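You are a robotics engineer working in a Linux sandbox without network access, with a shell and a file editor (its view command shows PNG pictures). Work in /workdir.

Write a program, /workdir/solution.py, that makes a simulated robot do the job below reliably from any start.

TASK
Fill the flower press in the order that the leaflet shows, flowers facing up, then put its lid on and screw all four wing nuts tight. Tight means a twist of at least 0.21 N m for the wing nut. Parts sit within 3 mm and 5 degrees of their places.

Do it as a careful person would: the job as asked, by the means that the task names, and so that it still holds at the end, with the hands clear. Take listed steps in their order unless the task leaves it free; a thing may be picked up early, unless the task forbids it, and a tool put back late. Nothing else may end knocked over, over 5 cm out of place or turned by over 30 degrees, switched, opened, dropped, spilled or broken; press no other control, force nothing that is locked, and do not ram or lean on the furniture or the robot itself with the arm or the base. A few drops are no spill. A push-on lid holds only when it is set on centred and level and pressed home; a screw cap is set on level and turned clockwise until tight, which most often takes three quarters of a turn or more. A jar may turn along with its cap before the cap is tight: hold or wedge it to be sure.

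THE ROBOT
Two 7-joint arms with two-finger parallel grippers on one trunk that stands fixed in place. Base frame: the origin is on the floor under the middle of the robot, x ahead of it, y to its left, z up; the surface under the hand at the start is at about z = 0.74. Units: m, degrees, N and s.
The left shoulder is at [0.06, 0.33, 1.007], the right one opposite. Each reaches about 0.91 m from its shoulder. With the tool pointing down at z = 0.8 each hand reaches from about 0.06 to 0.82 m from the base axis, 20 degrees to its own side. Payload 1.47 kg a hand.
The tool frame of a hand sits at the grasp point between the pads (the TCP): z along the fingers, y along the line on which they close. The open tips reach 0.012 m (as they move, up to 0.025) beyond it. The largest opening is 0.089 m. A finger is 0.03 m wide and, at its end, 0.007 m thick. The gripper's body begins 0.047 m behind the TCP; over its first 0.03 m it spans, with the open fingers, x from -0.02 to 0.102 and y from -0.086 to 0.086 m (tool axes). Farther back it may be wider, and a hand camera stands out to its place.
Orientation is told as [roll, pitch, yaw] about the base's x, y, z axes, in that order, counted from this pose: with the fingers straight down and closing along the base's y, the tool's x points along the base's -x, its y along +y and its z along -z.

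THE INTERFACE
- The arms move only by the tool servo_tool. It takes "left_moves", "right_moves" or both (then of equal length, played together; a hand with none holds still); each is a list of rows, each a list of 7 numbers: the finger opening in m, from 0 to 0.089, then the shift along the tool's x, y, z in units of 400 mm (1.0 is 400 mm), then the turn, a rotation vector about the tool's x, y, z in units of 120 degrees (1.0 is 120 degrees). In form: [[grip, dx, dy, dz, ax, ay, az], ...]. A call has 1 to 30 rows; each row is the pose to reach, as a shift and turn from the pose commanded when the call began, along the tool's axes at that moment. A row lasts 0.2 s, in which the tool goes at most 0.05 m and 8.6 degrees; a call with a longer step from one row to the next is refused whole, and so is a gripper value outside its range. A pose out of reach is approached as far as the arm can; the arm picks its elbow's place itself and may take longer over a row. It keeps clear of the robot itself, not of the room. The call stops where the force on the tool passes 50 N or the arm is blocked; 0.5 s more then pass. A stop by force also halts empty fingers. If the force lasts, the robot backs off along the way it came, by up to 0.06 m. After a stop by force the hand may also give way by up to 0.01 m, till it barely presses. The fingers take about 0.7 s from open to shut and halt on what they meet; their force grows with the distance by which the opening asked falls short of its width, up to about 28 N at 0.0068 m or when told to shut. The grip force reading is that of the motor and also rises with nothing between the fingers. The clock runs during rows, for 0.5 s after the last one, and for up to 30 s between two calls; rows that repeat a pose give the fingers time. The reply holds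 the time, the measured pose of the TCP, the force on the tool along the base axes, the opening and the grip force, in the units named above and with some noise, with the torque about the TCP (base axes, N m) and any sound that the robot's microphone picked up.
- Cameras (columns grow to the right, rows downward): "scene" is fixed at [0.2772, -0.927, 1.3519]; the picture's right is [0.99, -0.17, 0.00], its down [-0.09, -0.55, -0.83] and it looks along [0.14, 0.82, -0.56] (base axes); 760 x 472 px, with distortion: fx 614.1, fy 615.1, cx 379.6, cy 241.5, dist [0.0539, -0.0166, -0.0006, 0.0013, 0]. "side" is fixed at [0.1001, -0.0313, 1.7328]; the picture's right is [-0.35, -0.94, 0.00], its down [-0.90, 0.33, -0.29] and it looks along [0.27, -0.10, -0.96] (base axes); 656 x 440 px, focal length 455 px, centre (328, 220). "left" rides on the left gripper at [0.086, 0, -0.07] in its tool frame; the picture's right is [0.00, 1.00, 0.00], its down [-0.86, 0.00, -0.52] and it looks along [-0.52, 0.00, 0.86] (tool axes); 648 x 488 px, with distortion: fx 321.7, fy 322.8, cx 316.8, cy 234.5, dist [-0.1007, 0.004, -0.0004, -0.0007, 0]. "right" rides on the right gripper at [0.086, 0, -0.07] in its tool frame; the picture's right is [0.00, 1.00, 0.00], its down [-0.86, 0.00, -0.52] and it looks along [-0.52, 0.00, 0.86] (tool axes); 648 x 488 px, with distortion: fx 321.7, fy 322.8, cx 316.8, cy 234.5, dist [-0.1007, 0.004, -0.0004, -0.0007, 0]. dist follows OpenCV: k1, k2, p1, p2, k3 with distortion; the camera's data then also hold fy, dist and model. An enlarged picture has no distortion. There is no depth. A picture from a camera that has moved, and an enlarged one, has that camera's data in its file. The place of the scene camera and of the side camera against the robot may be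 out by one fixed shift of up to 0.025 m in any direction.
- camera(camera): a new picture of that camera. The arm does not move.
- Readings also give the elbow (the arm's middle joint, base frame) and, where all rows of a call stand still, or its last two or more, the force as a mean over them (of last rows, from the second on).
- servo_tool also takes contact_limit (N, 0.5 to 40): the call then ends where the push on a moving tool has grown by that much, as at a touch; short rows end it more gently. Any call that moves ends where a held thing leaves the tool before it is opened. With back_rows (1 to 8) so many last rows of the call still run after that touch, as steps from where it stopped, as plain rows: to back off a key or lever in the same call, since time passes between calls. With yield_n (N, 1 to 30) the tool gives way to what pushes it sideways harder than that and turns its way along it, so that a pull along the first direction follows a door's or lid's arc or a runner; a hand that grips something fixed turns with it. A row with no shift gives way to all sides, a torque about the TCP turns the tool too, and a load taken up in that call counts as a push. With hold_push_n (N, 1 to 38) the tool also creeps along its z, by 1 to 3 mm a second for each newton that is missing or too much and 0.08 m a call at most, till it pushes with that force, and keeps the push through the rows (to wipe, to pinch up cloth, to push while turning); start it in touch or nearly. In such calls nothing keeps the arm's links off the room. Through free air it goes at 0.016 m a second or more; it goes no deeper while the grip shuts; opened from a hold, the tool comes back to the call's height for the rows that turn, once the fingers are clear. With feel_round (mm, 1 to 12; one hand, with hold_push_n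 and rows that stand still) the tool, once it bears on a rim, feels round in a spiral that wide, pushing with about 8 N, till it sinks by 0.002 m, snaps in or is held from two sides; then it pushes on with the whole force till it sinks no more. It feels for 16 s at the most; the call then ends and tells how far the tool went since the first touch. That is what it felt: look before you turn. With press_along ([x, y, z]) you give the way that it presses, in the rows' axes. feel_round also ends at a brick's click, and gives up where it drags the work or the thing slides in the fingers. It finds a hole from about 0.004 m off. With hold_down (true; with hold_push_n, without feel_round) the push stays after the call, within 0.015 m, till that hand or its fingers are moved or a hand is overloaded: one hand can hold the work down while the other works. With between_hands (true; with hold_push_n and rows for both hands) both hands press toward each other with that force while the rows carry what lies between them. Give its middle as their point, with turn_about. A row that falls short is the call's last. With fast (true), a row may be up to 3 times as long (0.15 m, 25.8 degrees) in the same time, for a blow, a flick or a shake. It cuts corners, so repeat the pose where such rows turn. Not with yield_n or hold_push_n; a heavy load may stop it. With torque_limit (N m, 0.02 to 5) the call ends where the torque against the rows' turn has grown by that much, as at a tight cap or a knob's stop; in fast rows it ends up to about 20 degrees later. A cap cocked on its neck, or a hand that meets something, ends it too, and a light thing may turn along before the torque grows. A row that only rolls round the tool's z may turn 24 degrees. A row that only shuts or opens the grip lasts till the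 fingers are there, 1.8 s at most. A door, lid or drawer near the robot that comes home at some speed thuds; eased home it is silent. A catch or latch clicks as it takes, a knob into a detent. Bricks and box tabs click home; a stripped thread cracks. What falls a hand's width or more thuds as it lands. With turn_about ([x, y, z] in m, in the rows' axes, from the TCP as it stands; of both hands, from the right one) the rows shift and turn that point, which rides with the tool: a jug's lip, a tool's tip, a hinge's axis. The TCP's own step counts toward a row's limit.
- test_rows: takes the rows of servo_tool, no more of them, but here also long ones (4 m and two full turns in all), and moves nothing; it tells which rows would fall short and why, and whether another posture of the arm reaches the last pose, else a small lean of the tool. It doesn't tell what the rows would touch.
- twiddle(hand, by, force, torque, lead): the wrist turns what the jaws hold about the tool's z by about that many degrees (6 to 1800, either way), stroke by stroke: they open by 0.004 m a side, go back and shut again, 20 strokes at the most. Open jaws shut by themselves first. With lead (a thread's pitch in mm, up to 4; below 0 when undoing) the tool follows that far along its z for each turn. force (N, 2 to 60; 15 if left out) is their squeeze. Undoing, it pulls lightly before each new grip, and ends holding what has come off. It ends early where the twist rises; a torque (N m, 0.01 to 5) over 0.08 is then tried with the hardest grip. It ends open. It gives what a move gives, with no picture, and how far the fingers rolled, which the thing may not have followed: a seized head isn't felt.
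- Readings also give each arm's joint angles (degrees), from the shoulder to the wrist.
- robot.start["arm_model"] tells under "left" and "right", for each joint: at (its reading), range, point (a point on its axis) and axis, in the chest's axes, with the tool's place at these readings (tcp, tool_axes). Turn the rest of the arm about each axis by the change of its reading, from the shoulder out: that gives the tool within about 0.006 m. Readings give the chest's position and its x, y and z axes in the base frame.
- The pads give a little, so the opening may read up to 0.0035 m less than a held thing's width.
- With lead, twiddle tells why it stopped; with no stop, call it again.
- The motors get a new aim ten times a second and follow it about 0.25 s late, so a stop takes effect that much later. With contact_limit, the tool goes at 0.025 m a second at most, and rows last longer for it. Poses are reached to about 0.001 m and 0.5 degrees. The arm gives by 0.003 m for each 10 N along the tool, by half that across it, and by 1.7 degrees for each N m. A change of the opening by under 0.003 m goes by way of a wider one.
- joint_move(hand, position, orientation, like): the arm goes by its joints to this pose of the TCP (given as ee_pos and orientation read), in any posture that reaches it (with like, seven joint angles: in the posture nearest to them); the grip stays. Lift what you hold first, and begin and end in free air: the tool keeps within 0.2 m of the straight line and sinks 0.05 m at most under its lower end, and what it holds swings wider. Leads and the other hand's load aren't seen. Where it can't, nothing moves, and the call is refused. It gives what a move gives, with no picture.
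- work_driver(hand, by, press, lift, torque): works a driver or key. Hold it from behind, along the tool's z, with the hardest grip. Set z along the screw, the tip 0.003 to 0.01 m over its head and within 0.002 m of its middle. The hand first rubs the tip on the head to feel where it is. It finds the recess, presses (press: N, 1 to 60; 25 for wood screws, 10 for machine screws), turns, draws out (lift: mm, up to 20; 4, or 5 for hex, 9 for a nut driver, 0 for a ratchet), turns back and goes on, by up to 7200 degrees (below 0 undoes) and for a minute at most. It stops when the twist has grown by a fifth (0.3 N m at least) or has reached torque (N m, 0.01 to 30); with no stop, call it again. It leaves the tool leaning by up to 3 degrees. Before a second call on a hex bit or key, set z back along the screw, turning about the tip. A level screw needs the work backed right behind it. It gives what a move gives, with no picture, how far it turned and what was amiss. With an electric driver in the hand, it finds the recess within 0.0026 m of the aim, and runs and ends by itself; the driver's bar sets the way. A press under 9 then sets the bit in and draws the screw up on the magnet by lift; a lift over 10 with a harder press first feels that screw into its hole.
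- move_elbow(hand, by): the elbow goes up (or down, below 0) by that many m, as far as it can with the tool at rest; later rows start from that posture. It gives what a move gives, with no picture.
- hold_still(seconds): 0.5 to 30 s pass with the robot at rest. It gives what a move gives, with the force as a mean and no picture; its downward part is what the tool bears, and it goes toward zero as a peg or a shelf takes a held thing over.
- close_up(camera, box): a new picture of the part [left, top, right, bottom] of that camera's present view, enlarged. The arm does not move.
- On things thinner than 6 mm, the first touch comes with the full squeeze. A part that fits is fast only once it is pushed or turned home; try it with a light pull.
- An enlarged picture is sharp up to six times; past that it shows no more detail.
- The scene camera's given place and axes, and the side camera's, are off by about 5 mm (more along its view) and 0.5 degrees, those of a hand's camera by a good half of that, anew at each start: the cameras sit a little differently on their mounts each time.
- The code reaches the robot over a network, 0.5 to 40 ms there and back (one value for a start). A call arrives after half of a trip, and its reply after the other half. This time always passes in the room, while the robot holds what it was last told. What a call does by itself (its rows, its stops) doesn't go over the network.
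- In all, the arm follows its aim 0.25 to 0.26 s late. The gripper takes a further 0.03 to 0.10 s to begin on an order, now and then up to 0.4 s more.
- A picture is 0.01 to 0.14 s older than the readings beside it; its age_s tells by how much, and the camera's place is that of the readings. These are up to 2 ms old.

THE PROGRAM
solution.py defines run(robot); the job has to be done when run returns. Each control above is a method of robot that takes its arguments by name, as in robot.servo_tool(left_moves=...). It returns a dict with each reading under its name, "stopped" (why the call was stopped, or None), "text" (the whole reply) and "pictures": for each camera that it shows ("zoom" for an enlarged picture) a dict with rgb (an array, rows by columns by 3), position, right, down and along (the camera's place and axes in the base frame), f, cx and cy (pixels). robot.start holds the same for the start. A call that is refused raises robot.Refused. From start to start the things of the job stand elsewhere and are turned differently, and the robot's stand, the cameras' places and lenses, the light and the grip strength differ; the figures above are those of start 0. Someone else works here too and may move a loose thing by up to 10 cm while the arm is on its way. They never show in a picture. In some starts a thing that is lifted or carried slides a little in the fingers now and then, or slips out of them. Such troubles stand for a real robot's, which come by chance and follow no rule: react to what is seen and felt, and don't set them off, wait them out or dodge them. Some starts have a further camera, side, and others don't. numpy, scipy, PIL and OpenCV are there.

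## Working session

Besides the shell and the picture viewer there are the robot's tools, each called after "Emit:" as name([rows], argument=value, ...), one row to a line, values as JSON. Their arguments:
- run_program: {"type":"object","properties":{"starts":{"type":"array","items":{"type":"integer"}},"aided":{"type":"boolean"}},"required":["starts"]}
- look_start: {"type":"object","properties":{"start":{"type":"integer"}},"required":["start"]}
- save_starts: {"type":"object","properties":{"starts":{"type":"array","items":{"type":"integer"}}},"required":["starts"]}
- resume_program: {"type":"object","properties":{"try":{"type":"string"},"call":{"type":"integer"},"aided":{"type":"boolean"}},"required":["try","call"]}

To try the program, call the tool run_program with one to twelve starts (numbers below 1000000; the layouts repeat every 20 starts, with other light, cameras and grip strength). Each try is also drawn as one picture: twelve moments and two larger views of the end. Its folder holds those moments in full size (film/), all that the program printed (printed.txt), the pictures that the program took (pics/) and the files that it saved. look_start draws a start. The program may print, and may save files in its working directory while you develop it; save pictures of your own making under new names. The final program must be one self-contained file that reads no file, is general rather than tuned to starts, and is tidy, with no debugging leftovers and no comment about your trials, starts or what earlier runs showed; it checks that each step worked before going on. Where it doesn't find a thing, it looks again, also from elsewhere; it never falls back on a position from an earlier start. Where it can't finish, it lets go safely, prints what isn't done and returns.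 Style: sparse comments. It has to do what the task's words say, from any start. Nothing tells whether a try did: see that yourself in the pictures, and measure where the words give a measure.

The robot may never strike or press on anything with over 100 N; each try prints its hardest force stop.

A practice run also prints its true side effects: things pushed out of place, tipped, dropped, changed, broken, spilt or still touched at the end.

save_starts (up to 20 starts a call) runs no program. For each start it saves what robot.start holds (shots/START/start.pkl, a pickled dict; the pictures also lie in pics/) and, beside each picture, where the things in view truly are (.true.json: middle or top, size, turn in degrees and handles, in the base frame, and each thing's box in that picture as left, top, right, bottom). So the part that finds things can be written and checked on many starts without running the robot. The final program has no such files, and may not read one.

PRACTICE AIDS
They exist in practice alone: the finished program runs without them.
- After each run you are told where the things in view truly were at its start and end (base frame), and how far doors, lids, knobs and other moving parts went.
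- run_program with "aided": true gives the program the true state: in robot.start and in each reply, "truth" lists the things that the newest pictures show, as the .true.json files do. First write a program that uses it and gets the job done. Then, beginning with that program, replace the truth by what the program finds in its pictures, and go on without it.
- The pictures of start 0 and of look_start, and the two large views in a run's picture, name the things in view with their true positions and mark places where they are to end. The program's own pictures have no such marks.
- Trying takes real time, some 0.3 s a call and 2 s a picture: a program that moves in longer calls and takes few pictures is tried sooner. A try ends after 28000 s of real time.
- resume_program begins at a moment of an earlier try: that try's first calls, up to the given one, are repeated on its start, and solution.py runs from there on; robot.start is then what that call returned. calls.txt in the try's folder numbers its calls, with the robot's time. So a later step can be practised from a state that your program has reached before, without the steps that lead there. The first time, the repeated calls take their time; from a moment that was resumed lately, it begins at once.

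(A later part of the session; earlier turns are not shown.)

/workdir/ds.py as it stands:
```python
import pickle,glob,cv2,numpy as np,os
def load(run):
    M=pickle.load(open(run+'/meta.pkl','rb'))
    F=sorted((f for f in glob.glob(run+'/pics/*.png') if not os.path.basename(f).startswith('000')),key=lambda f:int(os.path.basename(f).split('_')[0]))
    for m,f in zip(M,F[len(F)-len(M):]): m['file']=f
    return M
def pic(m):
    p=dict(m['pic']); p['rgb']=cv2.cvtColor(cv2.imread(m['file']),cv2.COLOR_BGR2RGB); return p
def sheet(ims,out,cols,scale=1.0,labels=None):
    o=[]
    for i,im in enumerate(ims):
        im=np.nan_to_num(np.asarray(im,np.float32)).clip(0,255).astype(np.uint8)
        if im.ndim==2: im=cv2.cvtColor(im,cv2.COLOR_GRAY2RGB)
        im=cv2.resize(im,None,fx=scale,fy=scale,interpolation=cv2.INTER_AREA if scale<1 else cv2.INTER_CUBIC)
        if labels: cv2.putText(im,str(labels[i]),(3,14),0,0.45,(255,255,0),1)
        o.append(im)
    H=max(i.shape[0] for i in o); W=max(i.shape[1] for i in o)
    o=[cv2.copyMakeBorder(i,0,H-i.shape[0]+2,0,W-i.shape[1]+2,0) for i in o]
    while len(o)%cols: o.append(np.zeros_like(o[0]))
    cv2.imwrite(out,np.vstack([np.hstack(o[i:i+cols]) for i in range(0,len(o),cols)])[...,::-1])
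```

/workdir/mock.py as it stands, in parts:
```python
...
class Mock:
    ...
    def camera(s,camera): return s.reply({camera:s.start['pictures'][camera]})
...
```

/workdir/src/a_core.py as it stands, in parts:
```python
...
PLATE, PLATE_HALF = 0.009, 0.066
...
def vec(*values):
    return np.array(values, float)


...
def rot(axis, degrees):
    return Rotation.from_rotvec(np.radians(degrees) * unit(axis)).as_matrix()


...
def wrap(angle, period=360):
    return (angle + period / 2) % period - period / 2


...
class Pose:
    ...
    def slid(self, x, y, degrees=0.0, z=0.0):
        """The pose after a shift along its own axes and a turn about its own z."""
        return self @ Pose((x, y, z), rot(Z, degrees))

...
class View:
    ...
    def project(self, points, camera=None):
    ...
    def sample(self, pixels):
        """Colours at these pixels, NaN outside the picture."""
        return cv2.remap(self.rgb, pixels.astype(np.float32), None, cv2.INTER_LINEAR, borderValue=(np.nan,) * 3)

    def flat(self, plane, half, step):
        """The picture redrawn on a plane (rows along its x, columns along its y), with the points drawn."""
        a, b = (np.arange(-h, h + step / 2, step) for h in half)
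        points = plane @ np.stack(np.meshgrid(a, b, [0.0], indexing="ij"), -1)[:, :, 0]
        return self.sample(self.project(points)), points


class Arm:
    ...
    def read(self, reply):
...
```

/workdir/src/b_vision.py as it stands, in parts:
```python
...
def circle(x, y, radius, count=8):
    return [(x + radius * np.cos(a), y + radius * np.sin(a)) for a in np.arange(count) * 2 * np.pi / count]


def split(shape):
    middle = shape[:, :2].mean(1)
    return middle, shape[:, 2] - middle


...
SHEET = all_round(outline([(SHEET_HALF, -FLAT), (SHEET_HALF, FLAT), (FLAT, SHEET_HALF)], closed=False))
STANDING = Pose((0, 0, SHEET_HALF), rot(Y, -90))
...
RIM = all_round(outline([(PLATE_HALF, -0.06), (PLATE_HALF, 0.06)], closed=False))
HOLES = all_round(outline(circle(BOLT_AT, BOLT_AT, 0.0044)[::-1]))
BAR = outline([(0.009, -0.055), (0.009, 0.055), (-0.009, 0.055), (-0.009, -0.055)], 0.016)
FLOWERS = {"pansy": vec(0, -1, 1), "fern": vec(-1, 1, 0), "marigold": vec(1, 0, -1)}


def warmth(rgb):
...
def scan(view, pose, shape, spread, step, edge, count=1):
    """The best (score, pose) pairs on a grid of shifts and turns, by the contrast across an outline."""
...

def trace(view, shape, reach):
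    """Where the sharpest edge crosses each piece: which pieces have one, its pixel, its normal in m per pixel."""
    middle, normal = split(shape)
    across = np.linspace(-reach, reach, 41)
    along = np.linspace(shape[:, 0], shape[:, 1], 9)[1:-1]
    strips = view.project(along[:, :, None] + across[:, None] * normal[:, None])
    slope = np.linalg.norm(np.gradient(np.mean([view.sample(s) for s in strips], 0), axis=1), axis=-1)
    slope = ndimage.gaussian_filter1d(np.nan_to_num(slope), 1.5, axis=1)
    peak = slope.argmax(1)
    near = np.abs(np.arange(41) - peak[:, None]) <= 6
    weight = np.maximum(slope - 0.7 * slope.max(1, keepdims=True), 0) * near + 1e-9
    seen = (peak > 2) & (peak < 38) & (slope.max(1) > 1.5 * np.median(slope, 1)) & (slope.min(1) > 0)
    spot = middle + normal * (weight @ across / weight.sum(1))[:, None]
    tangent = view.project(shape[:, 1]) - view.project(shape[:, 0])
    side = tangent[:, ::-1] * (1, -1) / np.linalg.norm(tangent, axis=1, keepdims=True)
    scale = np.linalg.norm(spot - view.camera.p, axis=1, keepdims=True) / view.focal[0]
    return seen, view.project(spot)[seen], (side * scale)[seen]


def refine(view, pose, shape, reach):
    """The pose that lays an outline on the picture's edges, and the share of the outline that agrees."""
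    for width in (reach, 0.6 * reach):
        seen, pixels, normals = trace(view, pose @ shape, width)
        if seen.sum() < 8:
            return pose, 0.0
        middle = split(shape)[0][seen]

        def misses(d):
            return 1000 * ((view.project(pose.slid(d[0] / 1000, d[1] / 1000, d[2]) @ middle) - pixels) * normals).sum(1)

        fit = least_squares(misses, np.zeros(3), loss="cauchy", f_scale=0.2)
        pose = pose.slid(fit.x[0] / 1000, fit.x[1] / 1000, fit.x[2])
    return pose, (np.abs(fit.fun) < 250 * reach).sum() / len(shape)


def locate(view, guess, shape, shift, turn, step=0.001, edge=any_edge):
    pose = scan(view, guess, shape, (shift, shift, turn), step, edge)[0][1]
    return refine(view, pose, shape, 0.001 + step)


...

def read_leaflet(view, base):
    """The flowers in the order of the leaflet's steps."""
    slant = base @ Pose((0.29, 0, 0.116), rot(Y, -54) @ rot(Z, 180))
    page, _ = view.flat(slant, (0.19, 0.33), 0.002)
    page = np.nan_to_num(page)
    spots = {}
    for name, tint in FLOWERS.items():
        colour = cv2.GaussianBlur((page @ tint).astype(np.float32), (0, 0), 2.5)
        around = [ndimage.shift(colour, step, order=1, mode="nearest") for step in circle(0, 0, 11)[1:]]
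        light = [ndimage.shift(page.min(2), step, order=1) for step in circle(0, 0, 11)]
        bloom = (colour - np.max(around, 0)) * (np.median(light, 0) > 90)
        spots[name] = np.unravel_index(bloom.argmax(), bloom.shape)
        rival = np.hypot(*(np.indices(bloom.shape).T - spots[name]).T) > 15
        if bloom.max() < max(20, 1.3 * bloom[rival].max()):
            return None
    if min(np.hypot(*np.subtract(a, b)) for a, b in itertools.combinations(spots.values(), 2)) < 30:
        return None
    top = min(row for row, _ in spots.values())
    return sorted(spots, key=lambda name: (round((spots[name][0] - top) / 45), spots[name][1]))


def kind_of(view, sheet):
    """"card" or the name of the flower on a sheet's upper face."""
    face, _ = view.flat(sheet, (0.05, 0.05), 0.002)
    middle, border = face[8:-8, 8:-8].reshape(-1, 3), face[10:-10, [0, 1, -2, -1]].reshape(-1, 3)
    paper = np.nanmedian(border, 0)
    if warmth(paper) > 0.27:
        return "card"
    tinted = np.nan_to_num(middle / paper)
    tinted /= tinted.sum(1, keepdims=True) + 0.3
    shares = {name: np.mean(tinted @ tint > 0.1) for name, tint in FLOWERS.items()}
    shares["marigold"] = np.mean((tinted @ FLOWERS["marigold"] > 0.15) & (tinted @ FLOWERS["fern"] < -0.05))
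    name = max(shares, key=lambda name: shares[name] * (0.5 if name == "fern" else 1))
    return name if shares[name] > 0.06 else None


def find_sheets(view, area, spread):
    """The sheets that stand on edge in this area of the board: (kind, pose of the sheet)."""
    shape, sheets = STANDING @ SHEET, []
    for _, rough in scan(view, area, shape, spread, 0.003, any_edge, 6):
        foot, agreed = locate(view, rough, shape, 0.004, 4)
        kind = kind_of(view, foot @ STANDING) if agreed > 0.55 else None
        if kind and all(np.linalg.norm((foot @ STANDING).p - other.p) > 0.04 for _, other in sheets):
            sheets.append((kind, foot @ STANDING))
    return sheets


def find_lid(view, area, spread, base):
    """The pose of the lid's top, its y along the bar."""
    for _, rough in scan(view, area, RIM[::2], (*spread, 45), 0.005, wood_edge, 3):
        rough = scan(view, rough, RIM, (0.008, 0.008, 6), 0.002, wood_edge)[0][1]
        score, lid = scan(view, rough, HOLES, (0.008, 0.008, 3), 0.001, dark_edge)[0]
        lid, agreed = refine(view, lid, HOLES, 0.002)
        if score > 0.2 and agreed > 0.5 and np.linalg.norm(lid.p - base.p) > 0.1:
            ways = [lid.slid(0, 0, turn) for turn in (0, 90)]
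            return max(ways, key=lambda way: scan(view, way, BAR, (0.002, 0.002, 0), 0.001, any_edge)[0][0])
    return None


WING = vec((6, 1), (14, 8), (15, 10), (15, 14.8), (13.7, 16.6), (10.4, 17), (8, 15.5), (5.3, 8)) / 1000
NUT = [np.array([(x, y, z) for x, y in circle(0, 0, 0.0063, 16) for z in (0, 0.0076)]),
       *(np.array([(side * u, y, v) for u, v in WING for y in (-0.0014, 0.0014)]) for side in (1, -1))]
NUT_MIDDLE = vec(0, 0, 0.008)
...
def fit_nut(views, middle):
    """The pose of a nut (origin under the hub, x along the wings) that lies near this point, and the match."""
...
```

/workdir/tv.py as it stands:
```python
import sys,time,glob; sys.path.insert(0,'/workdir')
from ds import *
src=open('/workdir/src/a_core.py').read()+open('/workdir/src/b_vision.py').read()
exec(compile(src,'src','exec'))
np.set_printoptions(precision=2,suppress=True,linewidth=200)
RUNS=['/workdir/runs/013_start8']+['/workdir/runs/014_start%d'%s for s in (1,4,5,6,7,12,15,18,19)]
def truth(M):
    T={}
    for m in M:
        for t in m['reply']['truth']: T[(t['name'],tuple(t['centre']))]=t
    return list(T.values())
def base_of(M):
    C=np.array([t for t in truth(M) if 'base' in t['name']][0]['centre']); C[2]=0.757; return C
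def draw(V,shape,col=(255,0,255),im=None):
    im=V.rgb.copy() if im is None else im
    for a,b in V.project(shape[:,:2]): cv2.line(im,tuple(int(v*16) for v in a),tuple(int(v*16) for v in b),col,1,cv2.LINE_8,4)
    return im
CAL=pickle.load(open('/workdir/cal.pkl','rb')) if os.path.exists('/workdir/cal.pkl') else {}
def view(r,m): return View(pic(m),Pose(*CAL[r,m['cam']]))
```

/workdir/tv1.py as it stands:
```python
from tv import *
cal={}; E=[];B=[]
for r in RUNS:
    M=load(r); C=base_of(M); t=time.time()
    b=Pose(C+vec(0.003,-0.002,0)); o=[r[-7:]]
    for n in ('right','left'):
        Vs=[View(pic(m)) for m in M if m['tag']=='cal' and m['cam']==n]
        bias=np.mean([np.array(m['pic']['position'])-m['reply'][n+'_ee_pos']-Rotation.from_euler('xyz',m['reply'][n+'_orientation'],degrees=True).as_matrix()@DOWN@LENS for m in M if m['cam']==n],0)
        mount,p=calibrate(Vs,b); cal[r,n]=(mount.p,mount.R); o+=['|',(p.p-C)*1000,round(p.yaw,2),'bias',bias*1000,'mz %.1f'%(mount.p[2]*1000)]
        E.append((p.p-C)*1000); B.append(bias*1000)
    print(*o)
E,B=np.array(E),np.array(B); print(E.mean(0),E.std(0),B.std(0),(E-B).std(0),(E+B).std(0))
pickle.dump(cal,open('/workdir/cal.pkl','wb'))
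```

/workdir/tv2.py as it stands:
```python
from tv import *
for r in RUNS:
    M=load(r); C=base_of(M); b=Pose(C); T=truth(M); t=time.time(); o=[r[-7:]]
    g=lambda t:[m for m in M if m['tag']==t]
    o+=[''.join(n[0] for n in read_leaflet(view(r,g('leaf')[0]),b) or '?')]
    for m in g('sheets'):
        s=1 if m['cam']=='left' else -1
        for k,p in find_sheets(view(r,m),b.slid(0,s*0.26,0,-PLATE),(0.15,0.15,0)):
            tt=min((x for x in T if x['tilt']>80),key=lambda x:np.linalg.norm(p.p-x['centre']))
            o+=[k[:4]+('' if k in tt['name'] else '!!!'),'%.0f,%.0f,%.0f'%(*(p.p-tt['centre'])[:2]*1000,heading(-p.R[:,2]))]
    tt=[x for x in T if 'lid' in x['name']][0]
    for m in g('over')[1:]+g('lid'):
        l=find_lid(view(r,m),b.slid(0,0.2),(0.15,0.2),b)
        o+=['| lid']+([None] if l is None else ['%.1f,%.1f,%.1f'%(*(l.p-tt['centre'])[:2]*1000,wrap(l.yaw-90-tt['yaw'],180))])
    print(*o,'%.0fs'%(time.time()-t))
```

View /workdir/v/a.png

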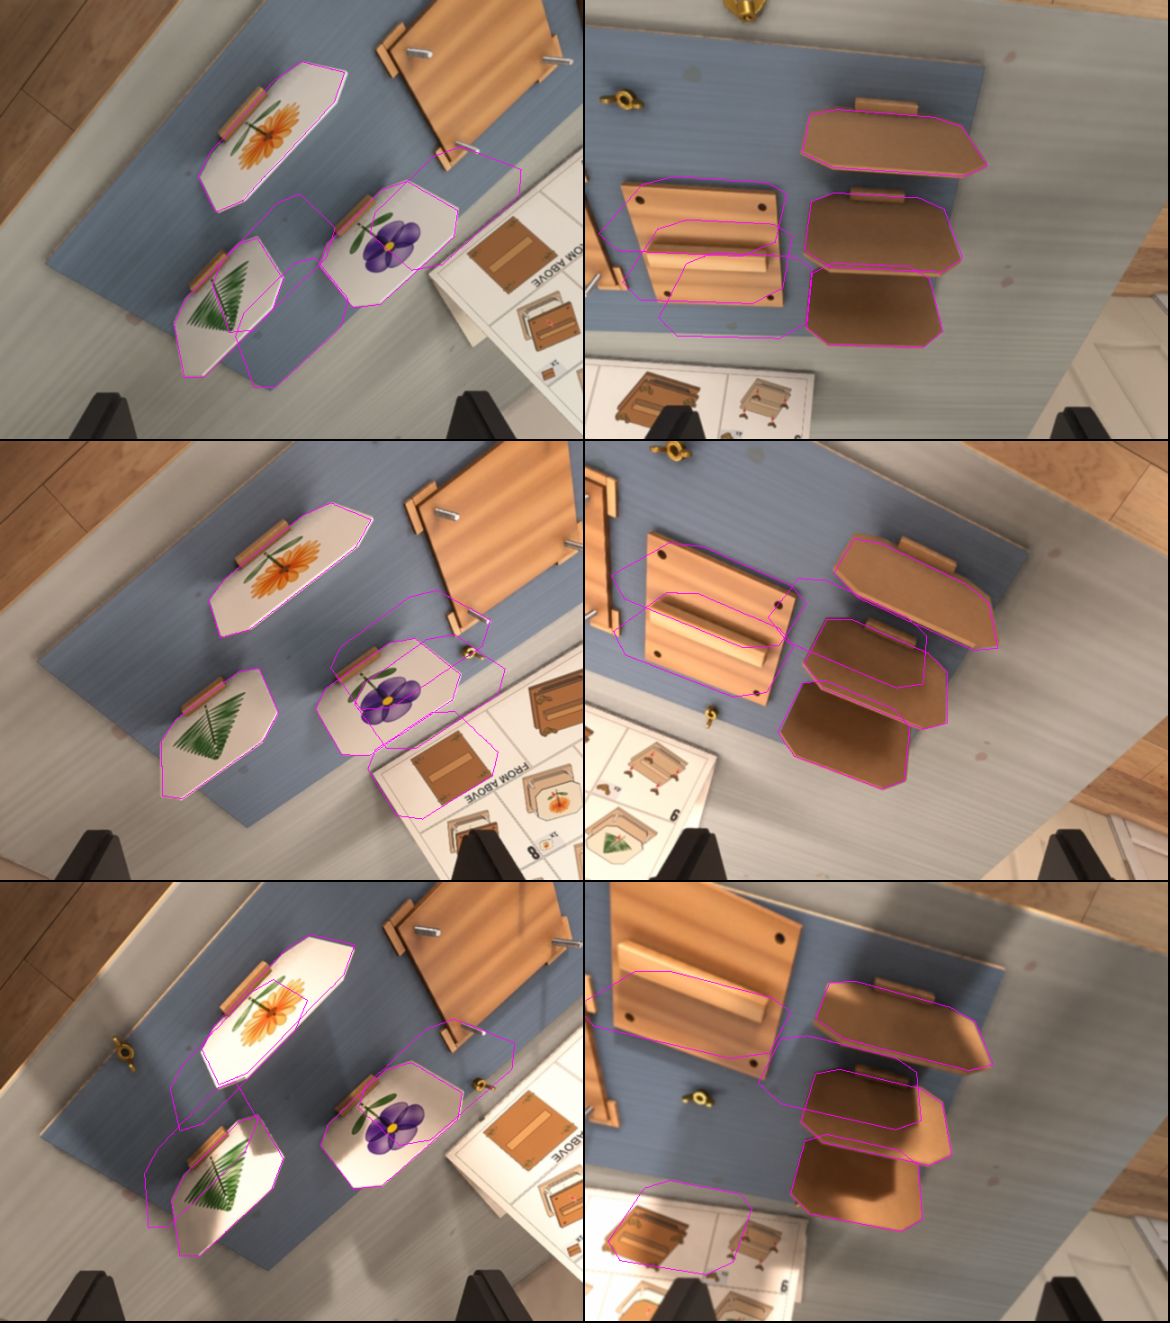

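```bash
cd /workdir && python3 - <<'E'
s=open('src/b_vision.py').read()
a=s.index('def trace'); b=s.index('def refine')
s=s[:a]+'''def trace(view, shape, reach):
    """Where the sharpest edge crosses each piece: which pieces have one, its pixel, its normal in m per pixel."""
    middle, ends = split(shape)[0], view.project(shape[:, :2])
    tangent = ends[:, 1] - ends[:, 0]
    side = tangent[:, ::-1] * (1, -1) / np.linalg.norm(tangent, axis=1, keepdims=True)
    scale = np.linalg.norm(middle - view.camera.p, axis=1, keepdims=True) / view.focal[0]
    across = np.linspace(-1, 1, 41) * np.maximum(reach / scale, 5)
    strips = np.linspace(ends[:, 0], ends[:, 1], 9)[1:-1, :, None] + across[..., None] * side[:, None]
    slope = np.linalg.norm(np.gradient(np.mean([view.sample(s) for s in strips], 0), axis=1), axis=-1)
    slope = ndimage.gaussian_filter1d(np.nan_to_num(slope), 1.5, axis=1)
    peak = slope.argmax(1)
    near = np.abs(np.arange(41) - peak[:, None]) <= 6
    weight = np.maximum(slope - 0.7 * slope.max(1, keepdims=True), 0) * near + 1e-9
    seen = (peak > 2) & (peak < 38) & (slope.max(1) > 1.5 * np.median(slope, 1)) & (slope.min(1) > 0)
    spot = ends.mean(1) + side * ((weight * across).sum(1) / weight.sum(1))[:, None]
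    return seen, spot[seen], (side * scale)[seen]


'''+s[b:]
open('src/b_vision.py','w').write(s)
E
python3 tv2.py; python3 tv1.py | tail -11
```

```text
_start8 pfm pans 1,-0,0 fern 1,0,-0 mari 1,-1,-0 card -2,-0,-0 card -2,-0,-0 card -2,0,-0 | lid None | lid None 4s
_start1 ? mari -1,-0,0 fern -1,0,-1 pans -1,-0,0 card -1,-0,-0 card -1,-0,-1 card -1,-0,-0 | lid None | lid None 4s
_start4 ? | lid None | lid None 4s
_start5 ? pans -1,-1,0 fern -0,-0,-1 | lid None | lid None 4s
_start6 ? pans -1,-1,0 fern -1,-0,-1 card -2,-1,-0 card -2,-1,-0 card -2,-1,-0 | lid None | lid None 4s
_start7 pfm fern 1,-0,-1 pans 1,1,0 mari 1,1,0 | lid None | lid None 4s
start12 pfm fern 0,-0,-0 pans 0,1,0 | lid None | lid None 4s
start15 ? pans 1,-0,1 mari 1,1,0 card -2,-1,0 card -2,-1,0 card -2,-1,0 | lid None | lid None 4s
start18 pfm fern -1,0,-0 pans -1,1,-0 card 0,-0,0 | lid None | lid None 5s
start19 pfm fern 0,-0,-1 pans -1,-0,0 card -3,1,0 card -3,1,0 | lid None | lid None 5s
_start8 | [ 0.36 -0.03 -0.09] -0.01 bias [ 0.2  -0.3   0.41] mz -5.0 | [-0.45  0.24 -0.21] -0.08 bias [-0.33 -0.32 -0.3 ] mz 3.2
_start1 | [-0.65 -0.09 -0.14] 0.05 bias [-0.42  0.53  0.52] mz -1.4 | [-0.29 -0.07 -0.42] 0.11 bias [ 0.33  0.32 -0.29] mz -3.4
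_start4 | [0.02 0.2  0.29] 0.16 bias [ 0.32 -0.53  0.62] mz 1.7 | [-0.58  0.62 -0.47] 0.26 bias [-0.37 -0.38 -0.36] mz -2.6
_start5 | [ 0.41 -0.3   0.06] -0.09 bias [0.68 0.05 0.6 ] mz -5.9 | [-0.55 -0.31 -0.36] 0.01 bias [-0.15 -0.7  -0.38] mz 0.4
_start6 | [ 0.6  -0.18  0.04] -0.03 bias [ 0.65 -0.07  0.68] mz -2.1 | [-0.46 -0.41 -0.42] -0.1 bias [-0.12 -0.62 -0.47] mz -2.7
_start7 | [0.12 0.04 0.14] 0.08 bias [ 0.62 -0.16  0.59] mz -2.0 | [-0.49 -0.18 -0.36] -0.2 bias [-0.2  -0.72 -0.36] mz 6.1
start12 | [-0.34 -0.2  -0.03] 0.26 bias [-0.58 -0.34  0.55] mz -2.3 | [-0.41  0.67  0.01] 0.22 bias [-0.2   0.29 -0.3 ] mz -3.7
start15 | [0.44 0.   0.07] 0.15 bias [0.48 0.14 0.46] mz -6.8 | [-0.02 -0.41 -0.39] 0.23 bias [ 0.12 -0.46 -0.34] mz -1.8
start18 | [-0.91  0.06 -0.07] 0.2 bias [-0.53  0.27  0.59] mz -2.6 | [-0.48  0.51 -0.44] -0.24 bias [-0.    0.38 -0.3 ] mz -2.3
start19 | [-0.12  0.34 -0.19] 0.22 bias [-0.18 -0.47  0.46] mz -3.2 | [-0.47  0.82 -0.19] 0.22 bias [-0.5   0.06 -0.25] mz 3.7
[-0.21  0.07 -0.16] [0.41 0.36 0.22] [0.4  0.38 0.45] [0.22 0.43 0.3 ] [0.78 0.6  0.64]
```

```bash
cd /workdir && cat > tdbg.py <<'E'
from tv import *
ims=[];lab=[]
for r in RUNS:
    M=load(r); C=base_of(M); b=Pose(C); T=truth(M)
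    for m in [m for m in M if m['tag']=='sheets']:
        V=view(r,m); s=1 if m['cam']=='left' else -1
        shape=STANDING@SHEET; im=None
        res=scan(V,b.slid(0,s*0.26,0,-PLATE),shape,(0.15,0.15,0),0.003,any_edge,6)
        o=[]
        for sc,p in res:
            f,a=locate(V,p,shape,0.004,4)
            d=min(np.linalg.norm((f@STANDING).p-x['centre']) for x in T if x['tilt']>80)
            o.append('%s%.2f/%.2f %s'%('*' if d<.008 else ' ',sc,a,str(kind_of(V,f@STANDING))[:4]))
            if d<0.008: ims.append(V.flat(f@STANDING,(.07,.07),.001)[0])
        print(r[-7:],m['cam'][0],*o)
sheet(ims,'v/a.png',12,0.7)
E
python3 tdbg.py
```

```text
_start8 r *0.81/0.64 pans *0.80/0.61 fern *0.70/0.57 mari  0.56/0.14 None  0.48/0.39 None  0.48/0.25 None
_start8 l *0.77/0.57 card *0.70/0.59 card  0.69/0.27 card *0.69/0.61 card  0.58/0.16 card  0.51/0.34 mari
_start1 r *0.82/0.61 mari *0.78/0.55 fern *0.76/0.73 pans  0.59/0.34 pans  0.52/0.39 mari  0.49/0.20 None
_start1 l *0.77/0.59 card  0.72/0.20 card *0.70/0.57 card *0.66/0.57 card  0.57/0.16 card  0.48/0.23 card
_start4 r *0.80/0.52 pans *0.77/0.45 fern *0.73/0.43 mari  0.56/0.23 pans  0.52/0.25 mari  0.50/0.25 mari
_start4 l *0.81/0.55 card *0.74/0.55 card *0.71/0.55 card  0.64/0.25 mari  0.54/0.16 card  0.53/0.27 mari
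_start5 r *0.82/0.70 pans *0.77/0.43 mari *0.77/0.66 fern  0.56/0.23 None  0.53/0.25 None  0.51/0.25 pans
_start5 l *0.79/0.52 card *0.72/0.57 card *0.65/0.57 card  0.53/0.16 card  0.52/0.16 card  0.50/0.36 mari
_start6 r *0.78/0.68 pans *0.78/0.57 fern *0.75/0.52 mari  0.54/0.32 None  0.54/0.30 pans  0.53/0.20 mari
_start6 l *0.78/0.57 card *0.74/0.57 card *0.70/0.61 card  0.51/0.20 card  0.48/0.20 mari  0.44/0.14 card
_start7 r *0.83/0.57 fern *0.80/0.52 pans *0.79/0.59 mari  0.54/0.16 pans  0.48/0.32 None  0.47/0.18 None
_start7 l *0.77/0.48 card *0.71/0.55 card  0.69/0.18 card *0.68/0.50 card  0.59/0.32 card  0.49/0.32 None
start12 r *0.85/0.50 mari *0.82/0.66 fern *0.81/0.68 pans  0.51/0.16 None  0.50/0.25 None  0.49/0.32 None
start12 l *0.77/0.48 card  0.71/0.32 card *0.71/0.36 card *0.68/0.48 card  0.55/0.20 card  0.49/0.36 mari
start15 r *0.76/0.50 fern *0.74/0.64 pans *0.72/0.59 mari  0.58/0.30 None  0.52/0.39 None  0.50/0.32 None
start15 l *0.79/0.61 card *0.78/0.68 card *0.73/0.57 card  0.72/0.39 card  0.63/0.25 card  0.52/0.25 mari
start18 r *0.85/0.66 fern *0.84/0.52 mari *0.82/0.66 pans  0.60/0.27 None  0.49/0.34 None  0.47/0.25 None
start18 l *0.78/0.50 card *0.72/0.48 card  0.70/0.16 card *0.68/0.68 card  0.57/0.14 card  0.53/0.23 mari
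start19 r *0.81/0.68 fern *0.76/0.68 pans *0.75/0.43 mari  0.62/0.18 card  0.58/0.30 None  0.54/0.30 None
start19 l *0.78/0.57 card *0.73/0.41 card *0.72/0.73 card  0.57/0.09 card  0.49/0.18 mari  0.44/0.25 None
```

View /workdir/v/a.png

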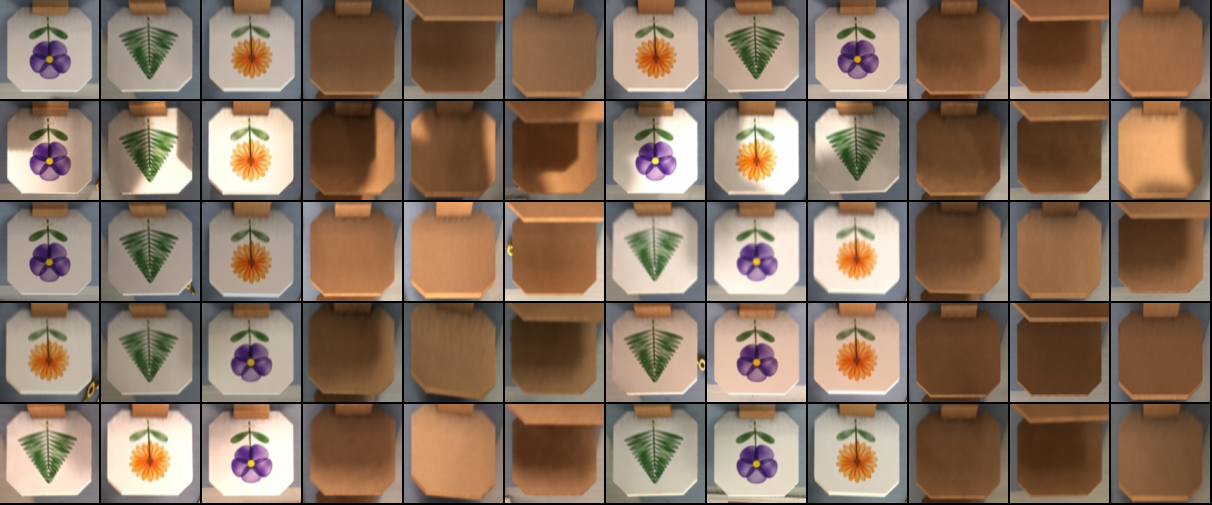

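```bash
cd /workdir && python3 - <<'E'
s=open('src/b_vision.py').read()
s=s.replace("return pose, (np.abs(fit.fun) < 250 * reach).sum() / len(shape)","return pose, (np.abs(fit.fun) < 1500 * np.linalg.norm(normals, axis=1)).sum() / len(shape)")
open('src/b_vision.py','w').write(s)
E
python3 tdbg.py | cut -c1-130; cat > tdbg2.py <<'E'
from tv import *
ims=[];lab=[]
for r in RUNS:
    M=load(r); C=base_of(M); b=Pose(C); T=truth(M)
    tt=[x for x in T if 'lid' in x['name']][0]
    for m in [m for m in M if m['tag'] in('lid','over') and m['cam']=='left']:
        V=view(r,m); o=[]
        for sc, rough in scan(V, b.slid(0,0.2), RIM[::2], (0.15,0.2, 45), 0.005, wood_edge, 3):
            s2,rough = scan(V, rough, RIM, (0.008, 0.008, 6), 0.002, wood_edge)[0]
            score, lid = scan(V, rough, HOLES, (0.008, 0.008, 3), 0.001, dark_edge)[0]
            lid, agreed = refine(V, lid, HOLES, 0.002)
            d=np.linalg.norm((lid.p-tt['centre'])[:2])
            o.append('%.0fmm %.2f %.2f %.2f %.2f |'%(d*1000,sc,s2,score,agreed))
        print(r[-7:],m['tag'],*o)
        p=Pose((*tt['centre'][:2],.757),rot(Z,tt['yaw']))
        if m['tag']=='lid': ims.append(V.flat(p,(.08,.08),.0007)[0])
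sheet(ims,'v/a.png',5,1)
E
python3 tdbg2.py
```

```text
_start8 r *0.81/1.00 pans *0.80/0.86 fern *0.70/0.68 mari  0.56/0.30 None  0.48/0.39 None  0.48/0.36 None
_start8 l *0.77/0.59 card *0.70/0.64 card  0.69/0.30 card *0.69/0.61 card  0.58/0.27 card  0.51/0.41 mari
_start1 r *0.82/0.75 mari *0.78/0.89 fern *0.76/1.00 pans  0.59/0.43 pans  0.52/0.45 mari  0.49/0.34 None
_start1 l *0.77/0.59 card  0.72/0.41 card *0.70/0.64 card *0.66/0.57 card  0.57/0.30 card  0.48/0.34 card
_start4 r *0.80/0.75 pans *0.77/0.66 fern *0.73/0.48 mari  0.56/0.30 pans  0.52/0.39 mari  0.50/0.43 mari
_start4 l *0.81/0.64 card *0.74/0.55 card *0.71/0.66 card  0.64/0.32 mari  0.54/0.18 card  0.53/0.34 mari
_start5 r *0.82/0.98 pans *0.77/0.55 mari *0.77/0.84 fern  0.56/0.34 None  0.53/0.45 None  0.51/0.48 pans
_start5 l *0.79/0.52 card *0.72/0.57 card *0.65/0.59 card  0.53/0.32 card  0.52/0.25 card  0.50/0.45 mari
_start6 r *0.78/0.75 pans *0.78/0.61 fern *0.75/0.55 mari  0.54/0.45 None  0.54/0.34 pans  0.53/0.23 mari
_start6 l *0.78/0.57 card *0.74/0.57 card *0.70/0.66 card  0.51/0.30 card  0.48/0.34 mari  0.44/0.20 card
_start7 r *0.83/0.89 fern *0.80/0.89 pans *0.79/0.61 mari  0.54/0.30 pans  0.48/0.39 None  0.47/0.34 None
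_start7 l *0.77/0.50 card *0.71/0.55 card  0.69/0.20 card *0.68/0.61 card  0.59/0.39 card  0.49/0.34 None
start12 r *0.85/0.68 mari *0.82/0.84 fern *0.81/0.93 pans  0.51/0.18 None  0.50/0.39 None  0.49/0.39 None
start12 l *0.77/0.55 card  0.71/0.39 card *0.71/0.57 card *0.68/0.50 card  0.55/0.25 card  0.49/0.43 mari
start15 r *0.76/0.84 fern *0.74/0.95 pans *0.72/0.64 mari  0.58/0.39 None  0.52/0.50 None  0.50/0.50 None
start15 l *0.79/0.61 card *0.78/0.70 card *0.73/0.57 card  0.72/0.45 card  0.63/0.27 card  0.52/0.30 mari
start18 r *0.85/0.89 fern *0.84/0.68 mari *0.82/1.00 pans  0.60/0.36 None  0.49/0.45 None  0.47/0.39 None
start18 l *0.78/0.55 card *0.72/0.61 card  0.70/0.25 card *0.68/0.70 card  0.57/0.32 card  0.53/0.36 mari
start19 r *0.81/0.84 fern *0.76/0.84 pans *0.75/0.52 mari  0.62/0.23 card  0.58/0.45 None  0.54/0.45 None
start19 l *0.78/0.57 card *0.73/0.64 card *0.72/0.73 card  0.57/0.18 card  0.49/0.30 mari  0.44/0.39 None
_start8 over 1mm 1.00 0.77 0.16 0.72 | 38mm 0.37 0.32 0.01 0.31 | 46mm 0.37 0.26 0.01 0.22 |
_start8 lid 1mm 1.00 1.00 0.27 0.34 | 41mm 0.38 0.39 0.03 0.31 | 40mm 0.38 0.39 0.02 0.25 |
_start1 over 1mm 1.00 0.73 0.16 0.53 | 171mm 0.67 0.53 0.02 0.31 | 67mm 0.37 0.25 0.02 0.28 |
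_start1 lid 2mm 1.00 1.00 0.26 0.34 | 40mm 0.39 0.40 0.02 0.38 | 42mm 0.37 0.39 0.04 0.25 |
_start4 over 1mm 0.99 0.76 0.11 0.56 | 175mm 0.43 0.36 0.01 0.22 | 38mm 0.41 0.27 0.01 0.22 |
_start4 lid 0mm 1.00 0.97 0.25 0.31 | 40mm 0.40 0.38 0.02 0.28 | 35mm 0.37 0.36 0.05 0.25 |
_start5 over 2mm 1.00 0.79 0.14 0.53 | 172mm 0.40 0.36 0.02 0.16 | 45mm 0.36 0.33 0.00 0.34 |
_start5 lid 1mm 1.00 1.00 0.25 0.25 | 41mm 0.40 0.38 0.03 0.25 | 39mm 0.38 0.37 0.02 0.25 |
_start6 over 1mm 0.93 0.58 0.10 0.53 | 66mm 0.36 0.24 0.02 0.25 | 75mm 0.35 0.21 0.02 0.31 |
_start6 lid 1mm 0.92 0.91 0.24 0.38 | 50mm 0.43 0.36 0.02 0.00 | 28mm 0.35 0.35 0.00 0.44 |
_start7 over 2mm 1.00 0.79 0.14 0.44 | 39mm 0.40 0.32 0.01 0.12 | 50mm 0.36 0.27 0.01 0.31 |
_start7 lid 0mm 1.00 1.00 0.29 0.28 | 40mm 0.43 0.40 0.05 0.19 | 39mm 0.38 0.39 0.03 0.31 |
start12 over 2mm 1.00 0.68 0.12 0.66 | 57mm 0.38 0.22 0.02 0.22 | 40mm 0.37 0.28 0.01 0.34 |
start12 lid 1mm 1.00 0.95 0.32 0.59 | 41mm 0.39 0.39 0.02 0.28 | 42mm 0.37 0.35 0.04 0.31 |
start15 over 2mm 0.98 0.71 0.17 0.69 | 37mm 0.40 0.31 0.01 0.16 | 46mm 0.36 0.23 0.01 0.16 |
start15 lid 1mm 1.00 1.00 0.27 0.47 | 40mm 0.39 0.39 0.02 0.31 | 40mm 0.38 0.39 0.02 0.25 |
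start18 over 2mm 1.00 0.72 0.12 0.38 | 171mm 0.43 0.36 0.02 0.16 | 39mm 0.37 0.29 0.01 0.31 |
start18 lid 0mm 1.00 1.00 0.23 0.25 | 40mm 0.39 0.38 0.03 0.44 | 41mm 0.39 0.38 0.02 0.31 |
start19 over 1mm 0.93 0.68 0.12 0.53 | 186mm 0.42 0.35 0.01 0.00 | 41mm 0.37 0.30 0.01 0.25 |
start19 lid 1mm 0.97 0.96 0.27 0.34 | 40mm 0.38 0.38 0.02 0.25 | 39mm 0.35 0.35 0.03 0.16 |
```

View /workdir/v/a.png

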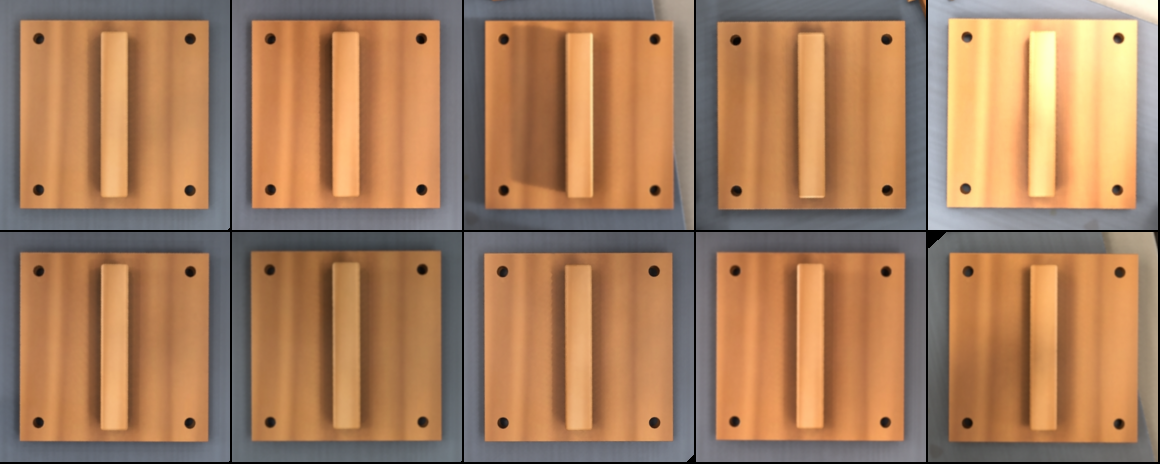

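```bash
cd /workdir && python3 - <<'E'
s=open('src/b_vision.py').read()
a=s.index('def find_lid'); b=s.index('WING =')
s=s[:a]+'''def find_lid(view, area, spread, base):
    """The pose of the lid's top, its y along the bar."""
    for score, rough in scan(view, area, RIM[::2], (*spread, 45), 0.005, wood_edge, 3):
        if score > 0.7 and np.linalg.norm(rough.p - base.p) > 0.1:
            lid = scan(view, rough, RIM, (0.008, 0.008, 6), 0.0015, wood_edge)[0][1]
            lid = refine(view, lid, RIM, 0.0025)[0]
            ways = [lid.slid(0, 0, turn) for turn in (0, 90)]
            return max(ways, key=lambda way: scan(view, way, BAR, (0.002, 0.002, 0), 0.001, any_edge)[0][0])
    return None


'''+s[b:]
s=s.replace('''    for _, rough in scan(view, area, shape, spread, 0.003, any_edge, 6):
        foot, agreed = locate(view, rough, shape, 0.004, 4)
        kind = kind_of(view, foot @ STANDING) if agreed > 0.55 else None
''','''    for score, rough in scan(view, area, shape, spread, 0.003, any_edge, 6):
        foot, agreed = locate(view, rough, shape, 0.004, 4)
        kind = kind_of(view, foot @ STANDING) if score > 0.6 and agreed > 0.46 else None
''')
open('src/b_vision.py','w').write(s)
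E
python3 tv2.py | sed 's/pans [^ ]* /P /;s/fern [^ ]* /F /;s/mari [^ ]* /M /;s/card [^ ]* /C /g'
cat > tdbg3.py <<'E'
from tv import *
ims=[]
for r in RUNS:
    M=load(r); C=base_of(M); base=Pose(C)
    V=view(r,[m for m in M if m['tag']=='leaf'][0])
    slant = base @ Pose((0.29, 0, 0.116), rot(Y, -54) @ rot(Z, 180))
    page, _ = V.flat(slant, (0.19, 0.33), 0.002); page=np.nan_to_num(page); im=page.copy(); o=[]
    for name, tint in FLOWERS.items():
        colour = cv2.GaussianBlur((page @ tint).astype(np.float32), (0, 0), 2.5)
        around = [ndimage.shift(colour, step, order=1, mode="nearest") for step in circle(0, 0, 11)[1:]]
        light = [ndimage.shift(page.min(2), step, order=1) for step in circle(0, 0, 11)]
        bloom = (colour - np.max(around, 0)) * (np.median(light, 0) > 90)
        sp = np.unravel_index(bloom.argmax(), bloom.shape)
        rival = np.hypot(*(np.indices(bloom.shape).T - sp).T) > 15
        rp=np.unravel_index((bloom*rival).argmax(), bloom.shape)
        o.append('%s %.0f/%.0f'%(name,bloom.max(),bloom[rival].max()))
        cv2.circle(im,tuple(int(v) for v in sp[::-1]),11,(0,255,255),1); cv2.circle(im,tuple(int(v) for v in rp[::-1]),11,(255,0,0),1)
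    print(r[-7:],*o); ims.append(im)
sheet(ims,'v/a.png',4,1)
E
python3 tdbg3.py
```

```text
_start8 pfm P F M C C C | lid 0.6,-1.4,-0.1 | lid -0.3,0.2,-0.1 6s
_start1 ? M F P C C C | lid 1.2,0.2,0.0 | lid -0.7,0.5,0.0 5s
_start4 ? P F M C C C | lid 1.3,0.6,-0.0 | lid -0.4,0.2,0.0 6s
_start5 ? P M F C C C | lid -0.6,-1.9,0.3 | lid -0.6,-0.1,0.3 6s
_start6 ? P F M C C C | lid 0.5,-1.1,-0.6 | lid -0.6,-0.7,-0.5 6s
_start7 pfm F P M C C C | lid -0.5,-0.9,-0.3 | lid -0.3,-0.2,-0.2 6s
start12 pfm M F P C C C | lid 1.0,-0.5,0.1 | lid 0.1,1.0,0.2 6s
start15 ? F P M C C C | lid 1.2,-1.5,0.1 | lid -0.2,-0.2,0.1 5s
start18 pfm F M P C C C | lid 0.6,0.4,-0.3 | lid -0.5,0.4,-0.3 5s
start19 pfm F P M C C C | lid 1.5,-0.2,-0.4 | lid -0.4,0.8,-0.3 6s
_start8 pansy 28/4 fern 21/3 marigold 73/42
_start1 pansy 30/4 fern 17/5 marigold 73/54
_start4 pansy 24/8 fern 10/8 marigold 73/43
_start5 pansy 21/11 fern 10/8 marigold 80/64
_start6 pansy 29/4 fern 10/6 marigold 66/52
_start7 pansy 35/5 fern 26/6 marigold 65/30
start12 pansy 34/5 fern 22/5 marigold 64/25
start15 pansy 27/3 fern 17/9 marigold 73/56
start18 pansy 37/5 fern 21/7 marigold 77/52
start19 pansy 39/7 fern 24/5 marigold 67/43
```

View /workdir/v/a.png

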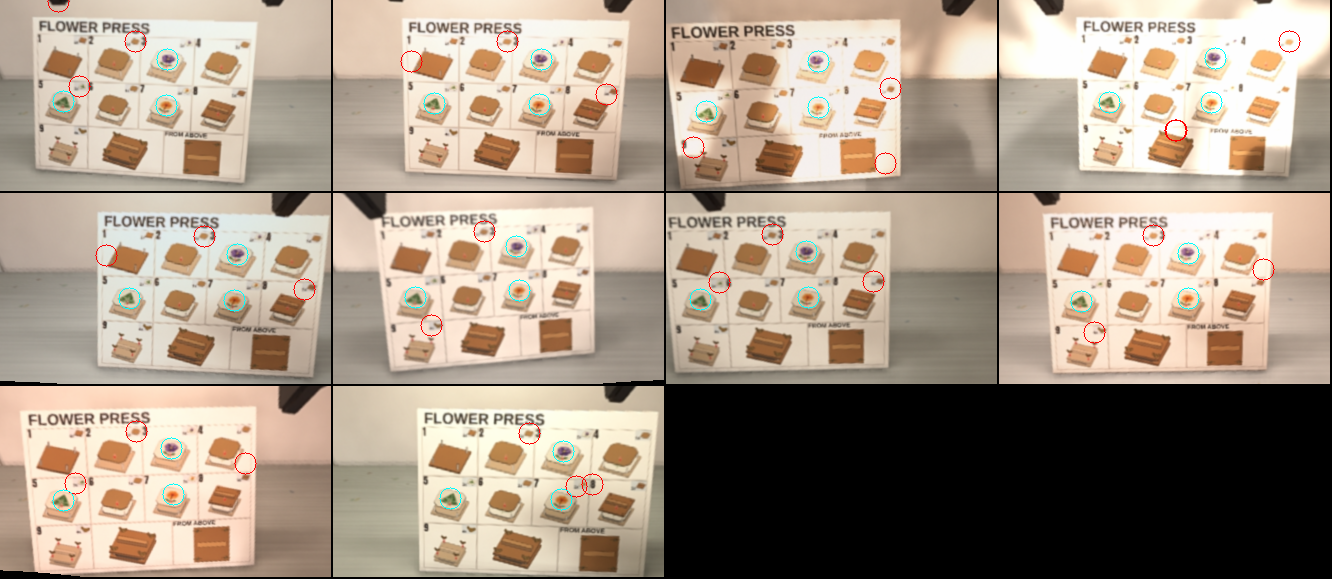

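```bash
cd /workdir && python3 - <<'E'
s=open('src/b_vision.py').read()
a=s.index('def read_leaflet'); b=s.index('def kind_of')
s=s[:a]+'''def read_leaflet(view, base):
    """The flowers in the order of the leaflet's steps."""
    slant = base @ Pose((0.29, 0, 0.116), rot(Y, -54) @ rot(Z, 180))
    page = np.nan_to_num(view.flat(slant, (0.19, 0.33), 0.002)[0])
    blooms = {}
    for name, tint in FLOWERS.items():
        colour = cv2.GaussianBlur((page @ tint).astype(np.float32), (0, 0), 2.5)
        around = np.max([ndimage.shift(colour, step, order=1, mode="nearest") for step in circle(0, 0, 11)[1:]], 0)
        blooms[name] = ndimage.maximum_filter(colour - around, 21) / max((colour - around).max(), 8)

    def match(order):
        cells = [ndimage.shift(blooms[name], np.negative(cell), order=0) for name, cell in zip(order, FLOWER_CELLS)]
        return np.min(cells, 0).max()

    *_, second, best = sorted(itertools.permutations(FLOWERS), key=match)
    return best if match(best) > max(0.5, 1.3 * match(second)) else None


'''+s[b:]
s=s.replace('''"marigold": vec(1, 0, -1)}
''','''"marigold": vec(1, 0, -1)}
FLOWER_CELLS = (0, 0), (44, -104), (44, 0)
''')
s=s.replace("    return best if match","    print(match(best),match(second))\n    return best if match")
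open('src/b_vision.py','w').write(s)
E
cat > tv3.py <<'E'
from tv import *
for r in RUNS:
    M=load(r); C=base_of(M); b=Pose(C)
    print(read_leaflet(view(r,[m for m in M if m['tag']=='leaf'][0]),b))
E
python3 tv3.py | paste - -; sed -i '/print(match(best)/d' src/b_vision.py
cat > tv4.py <<'E'
from tv import *
ims=[];lab=[]
for r in RUNS:
    M=load(r); C=base_of(M); b=Pose(C); T=truth(M); nuts=[t for t in T if 'nut' in t['name']]
    o=[r[-7:]]
    for i,m in enumerate(M):
        if m['tag']!='nut': continue
        Vs=[view(r,m)]
        for k in M[i+1:]:
            if k['tag']!='nutside': break
            Vs.append(view(r,k))
        V=Vs[0]
        tt=min(nuts,key=lambda t:np.linalg.norm(V.project(np.array(t['centre']))-np.array(V.rgb.shape[1::-1])/2))
        c=np.array(tt['centre']); t0=time.time()
        p,s=fit_nut(Vs,c+vec(.002,-.001,0))
        o+=['|%d'%len(Vs),'%.1f,%.1f,%.1f'%tuple((p@NUT_MIDDLE-c)*1000),'y%.0f'%wrap(p.yaw-tt['yaw'],180),'t%.0f/%d'%(np.degrees(np.arccos(p.R[2,2])),tt['tilt']),'%.2f'%s,'%.1fs'%(time.time()-t0)]
        im=V.rgb.copy()
        for part in NUT: cv2.polylines(im,[cv2.convexHull(V.project(p@part).astype(np.int32))],True,(255,0,255),2)
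        ims.append(im[110:380,180:470]); lab.append(r[-2:]+' %.2f'%s)
    print(*o)
sheet(ims,'v/a.png',8,0.5,lab)
E
python3 tv4.py
```

```text
1.0 0.10889474	('pansy', 'fern', 'marigold')
1.0 0.14404568	('pansy', 'fern', 'marigold')
1.0 0.3230294	('pansy', 'fern', 'marigold')
1.0 0.44458628	('pansy', 'fern', 'marigold')
1.0 0.18591239	('pansy', 'fern', 'marigold')
1.0 0.14990099	('pansy', 'fern', 'marigold')
1.0 0.13354635	('pansy', 'fern', 'marigold')
1.0 0.15606202	('pansy', 'fern', 'marigold')
1.0 0.15915707	('pansy', 'fern', 'marigold')
1.0 0.12616354	('pansy', 'fern', 'marigold')
_start8 |1 0.6,-0.3,-5.4 y0 t179/0 0.77 1.0s |1 0.4,-0.3,0.1 y-1 t3/0 0.73 1.0s |1 0.7,-0.3,1.1 y0 t4/0 0.76 1.2s |3 0.2,0.6,0.5 y1 t121/119 0.91 3.5s
_start1 |1 -0.7,-0.3,-8.0 y-0 t177/0 0.75 1.3s |1 -0.5,0.5,0.9 y-0 t178/0 0.80 1.6s |1 -0.4,0.0,1.0 y1 t3/0 0.76 1.6s |1 -0.3,0.1,0.6 y0 t3/0 0.77 1.3s
_start4 |1 0.3,0.1,0.6 y0 t2/0 0.75 1.5s |1 0.4,-0.5,2.1 y0 t4/0 0.76 1.5s |1 -0.4,0.4,-6.2 y0 t179/0 0.78 1.4s |1 -0.5,0.5,-7.8 y-0 t179/0 0.77 1.6s
_start5 |1 0.3,-0.5,-7.6 y-0 t179/0 0.77 1.3s |1 0.8,-0.3,0.3 y-0 t3/0 0.75 1.1s |1 0.8,-0.2,-2.5 y-1 t180/0 0.77 1.3s |1 1.3,-0.4,-5.6 y-0 t177/0 0.77 1.4s
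_start6 |1 0.5,-0.3,-8.7 y0 t178/0 0.74 1.7s |2 0.5,-0.6,0.4 y-1 t9/11 0.80 3.1s |1 0.5,-0.7,-8.0 y0 t177/0 0.75 1.4s |1 -0.1,-0.8,-0.4 y-0 t3/0 0.76 1.4s
_start7 |1 0.2,-0.3,-3.9 y0 t179/0 0.77 1.1s |1 -0.5,-0.2,-3.6 y-0 t179/0 0.76 1.2s |1 -0.6,-0.4,-4.3 y-0 t179/0 0.77 1.3s |3 -0.0,-0.7,-0.4 y-0 t90/90 0.92 4.9s
start12 |1 -0.2,-0.4,-3.0 y-0 t179/0 0.76 1.2s |1 0.3,-0.7,-7.9 y1 t175/0 0.76 1.8s |1 0.1,-0.1,1.3 y-0 t5/0 0.73 1.7s |1 -0.4,0.8,4.0 y1 t4/0 0.77 1.7s
start15 |1 0.3,-0.2,0.9 y0 t2/0 0.75 1.5s |1 -0.1,-0.6,-11.9 y-0 t174/0 0.76 1.7s |1 -0.6,-0.2,1.1 y0 t179/0 0.79 1.7s |1 -0.4,-0.6,-1.8 y0 t2/0 0.74 1.3s
start18 |1 -0.6,0.8,-0.1 y1 t179/0 0.81 1.4s |1 -0.5,0.0,1.1 y0 t3/0 0.78 1.6s |1 -0.5,0.1,1.3 y0 t3/0 0.77 1.8s |1 -0.5,-0.0,-3.4 y0 t180/0 0.79 1.9s
start19 |1 -0.1,0.0,-4.0 y0 t180/0 0.76 1.6s |1 -0.2,-0.3,-1.9 y0 t178/0 0.77 1.7s |1 -0.2,0.2,-4.1 y0 t180/0 0.76 1.6s |1 -0.1,-0.1,1.9 y-0 t4/0 0.76 1.5s
```

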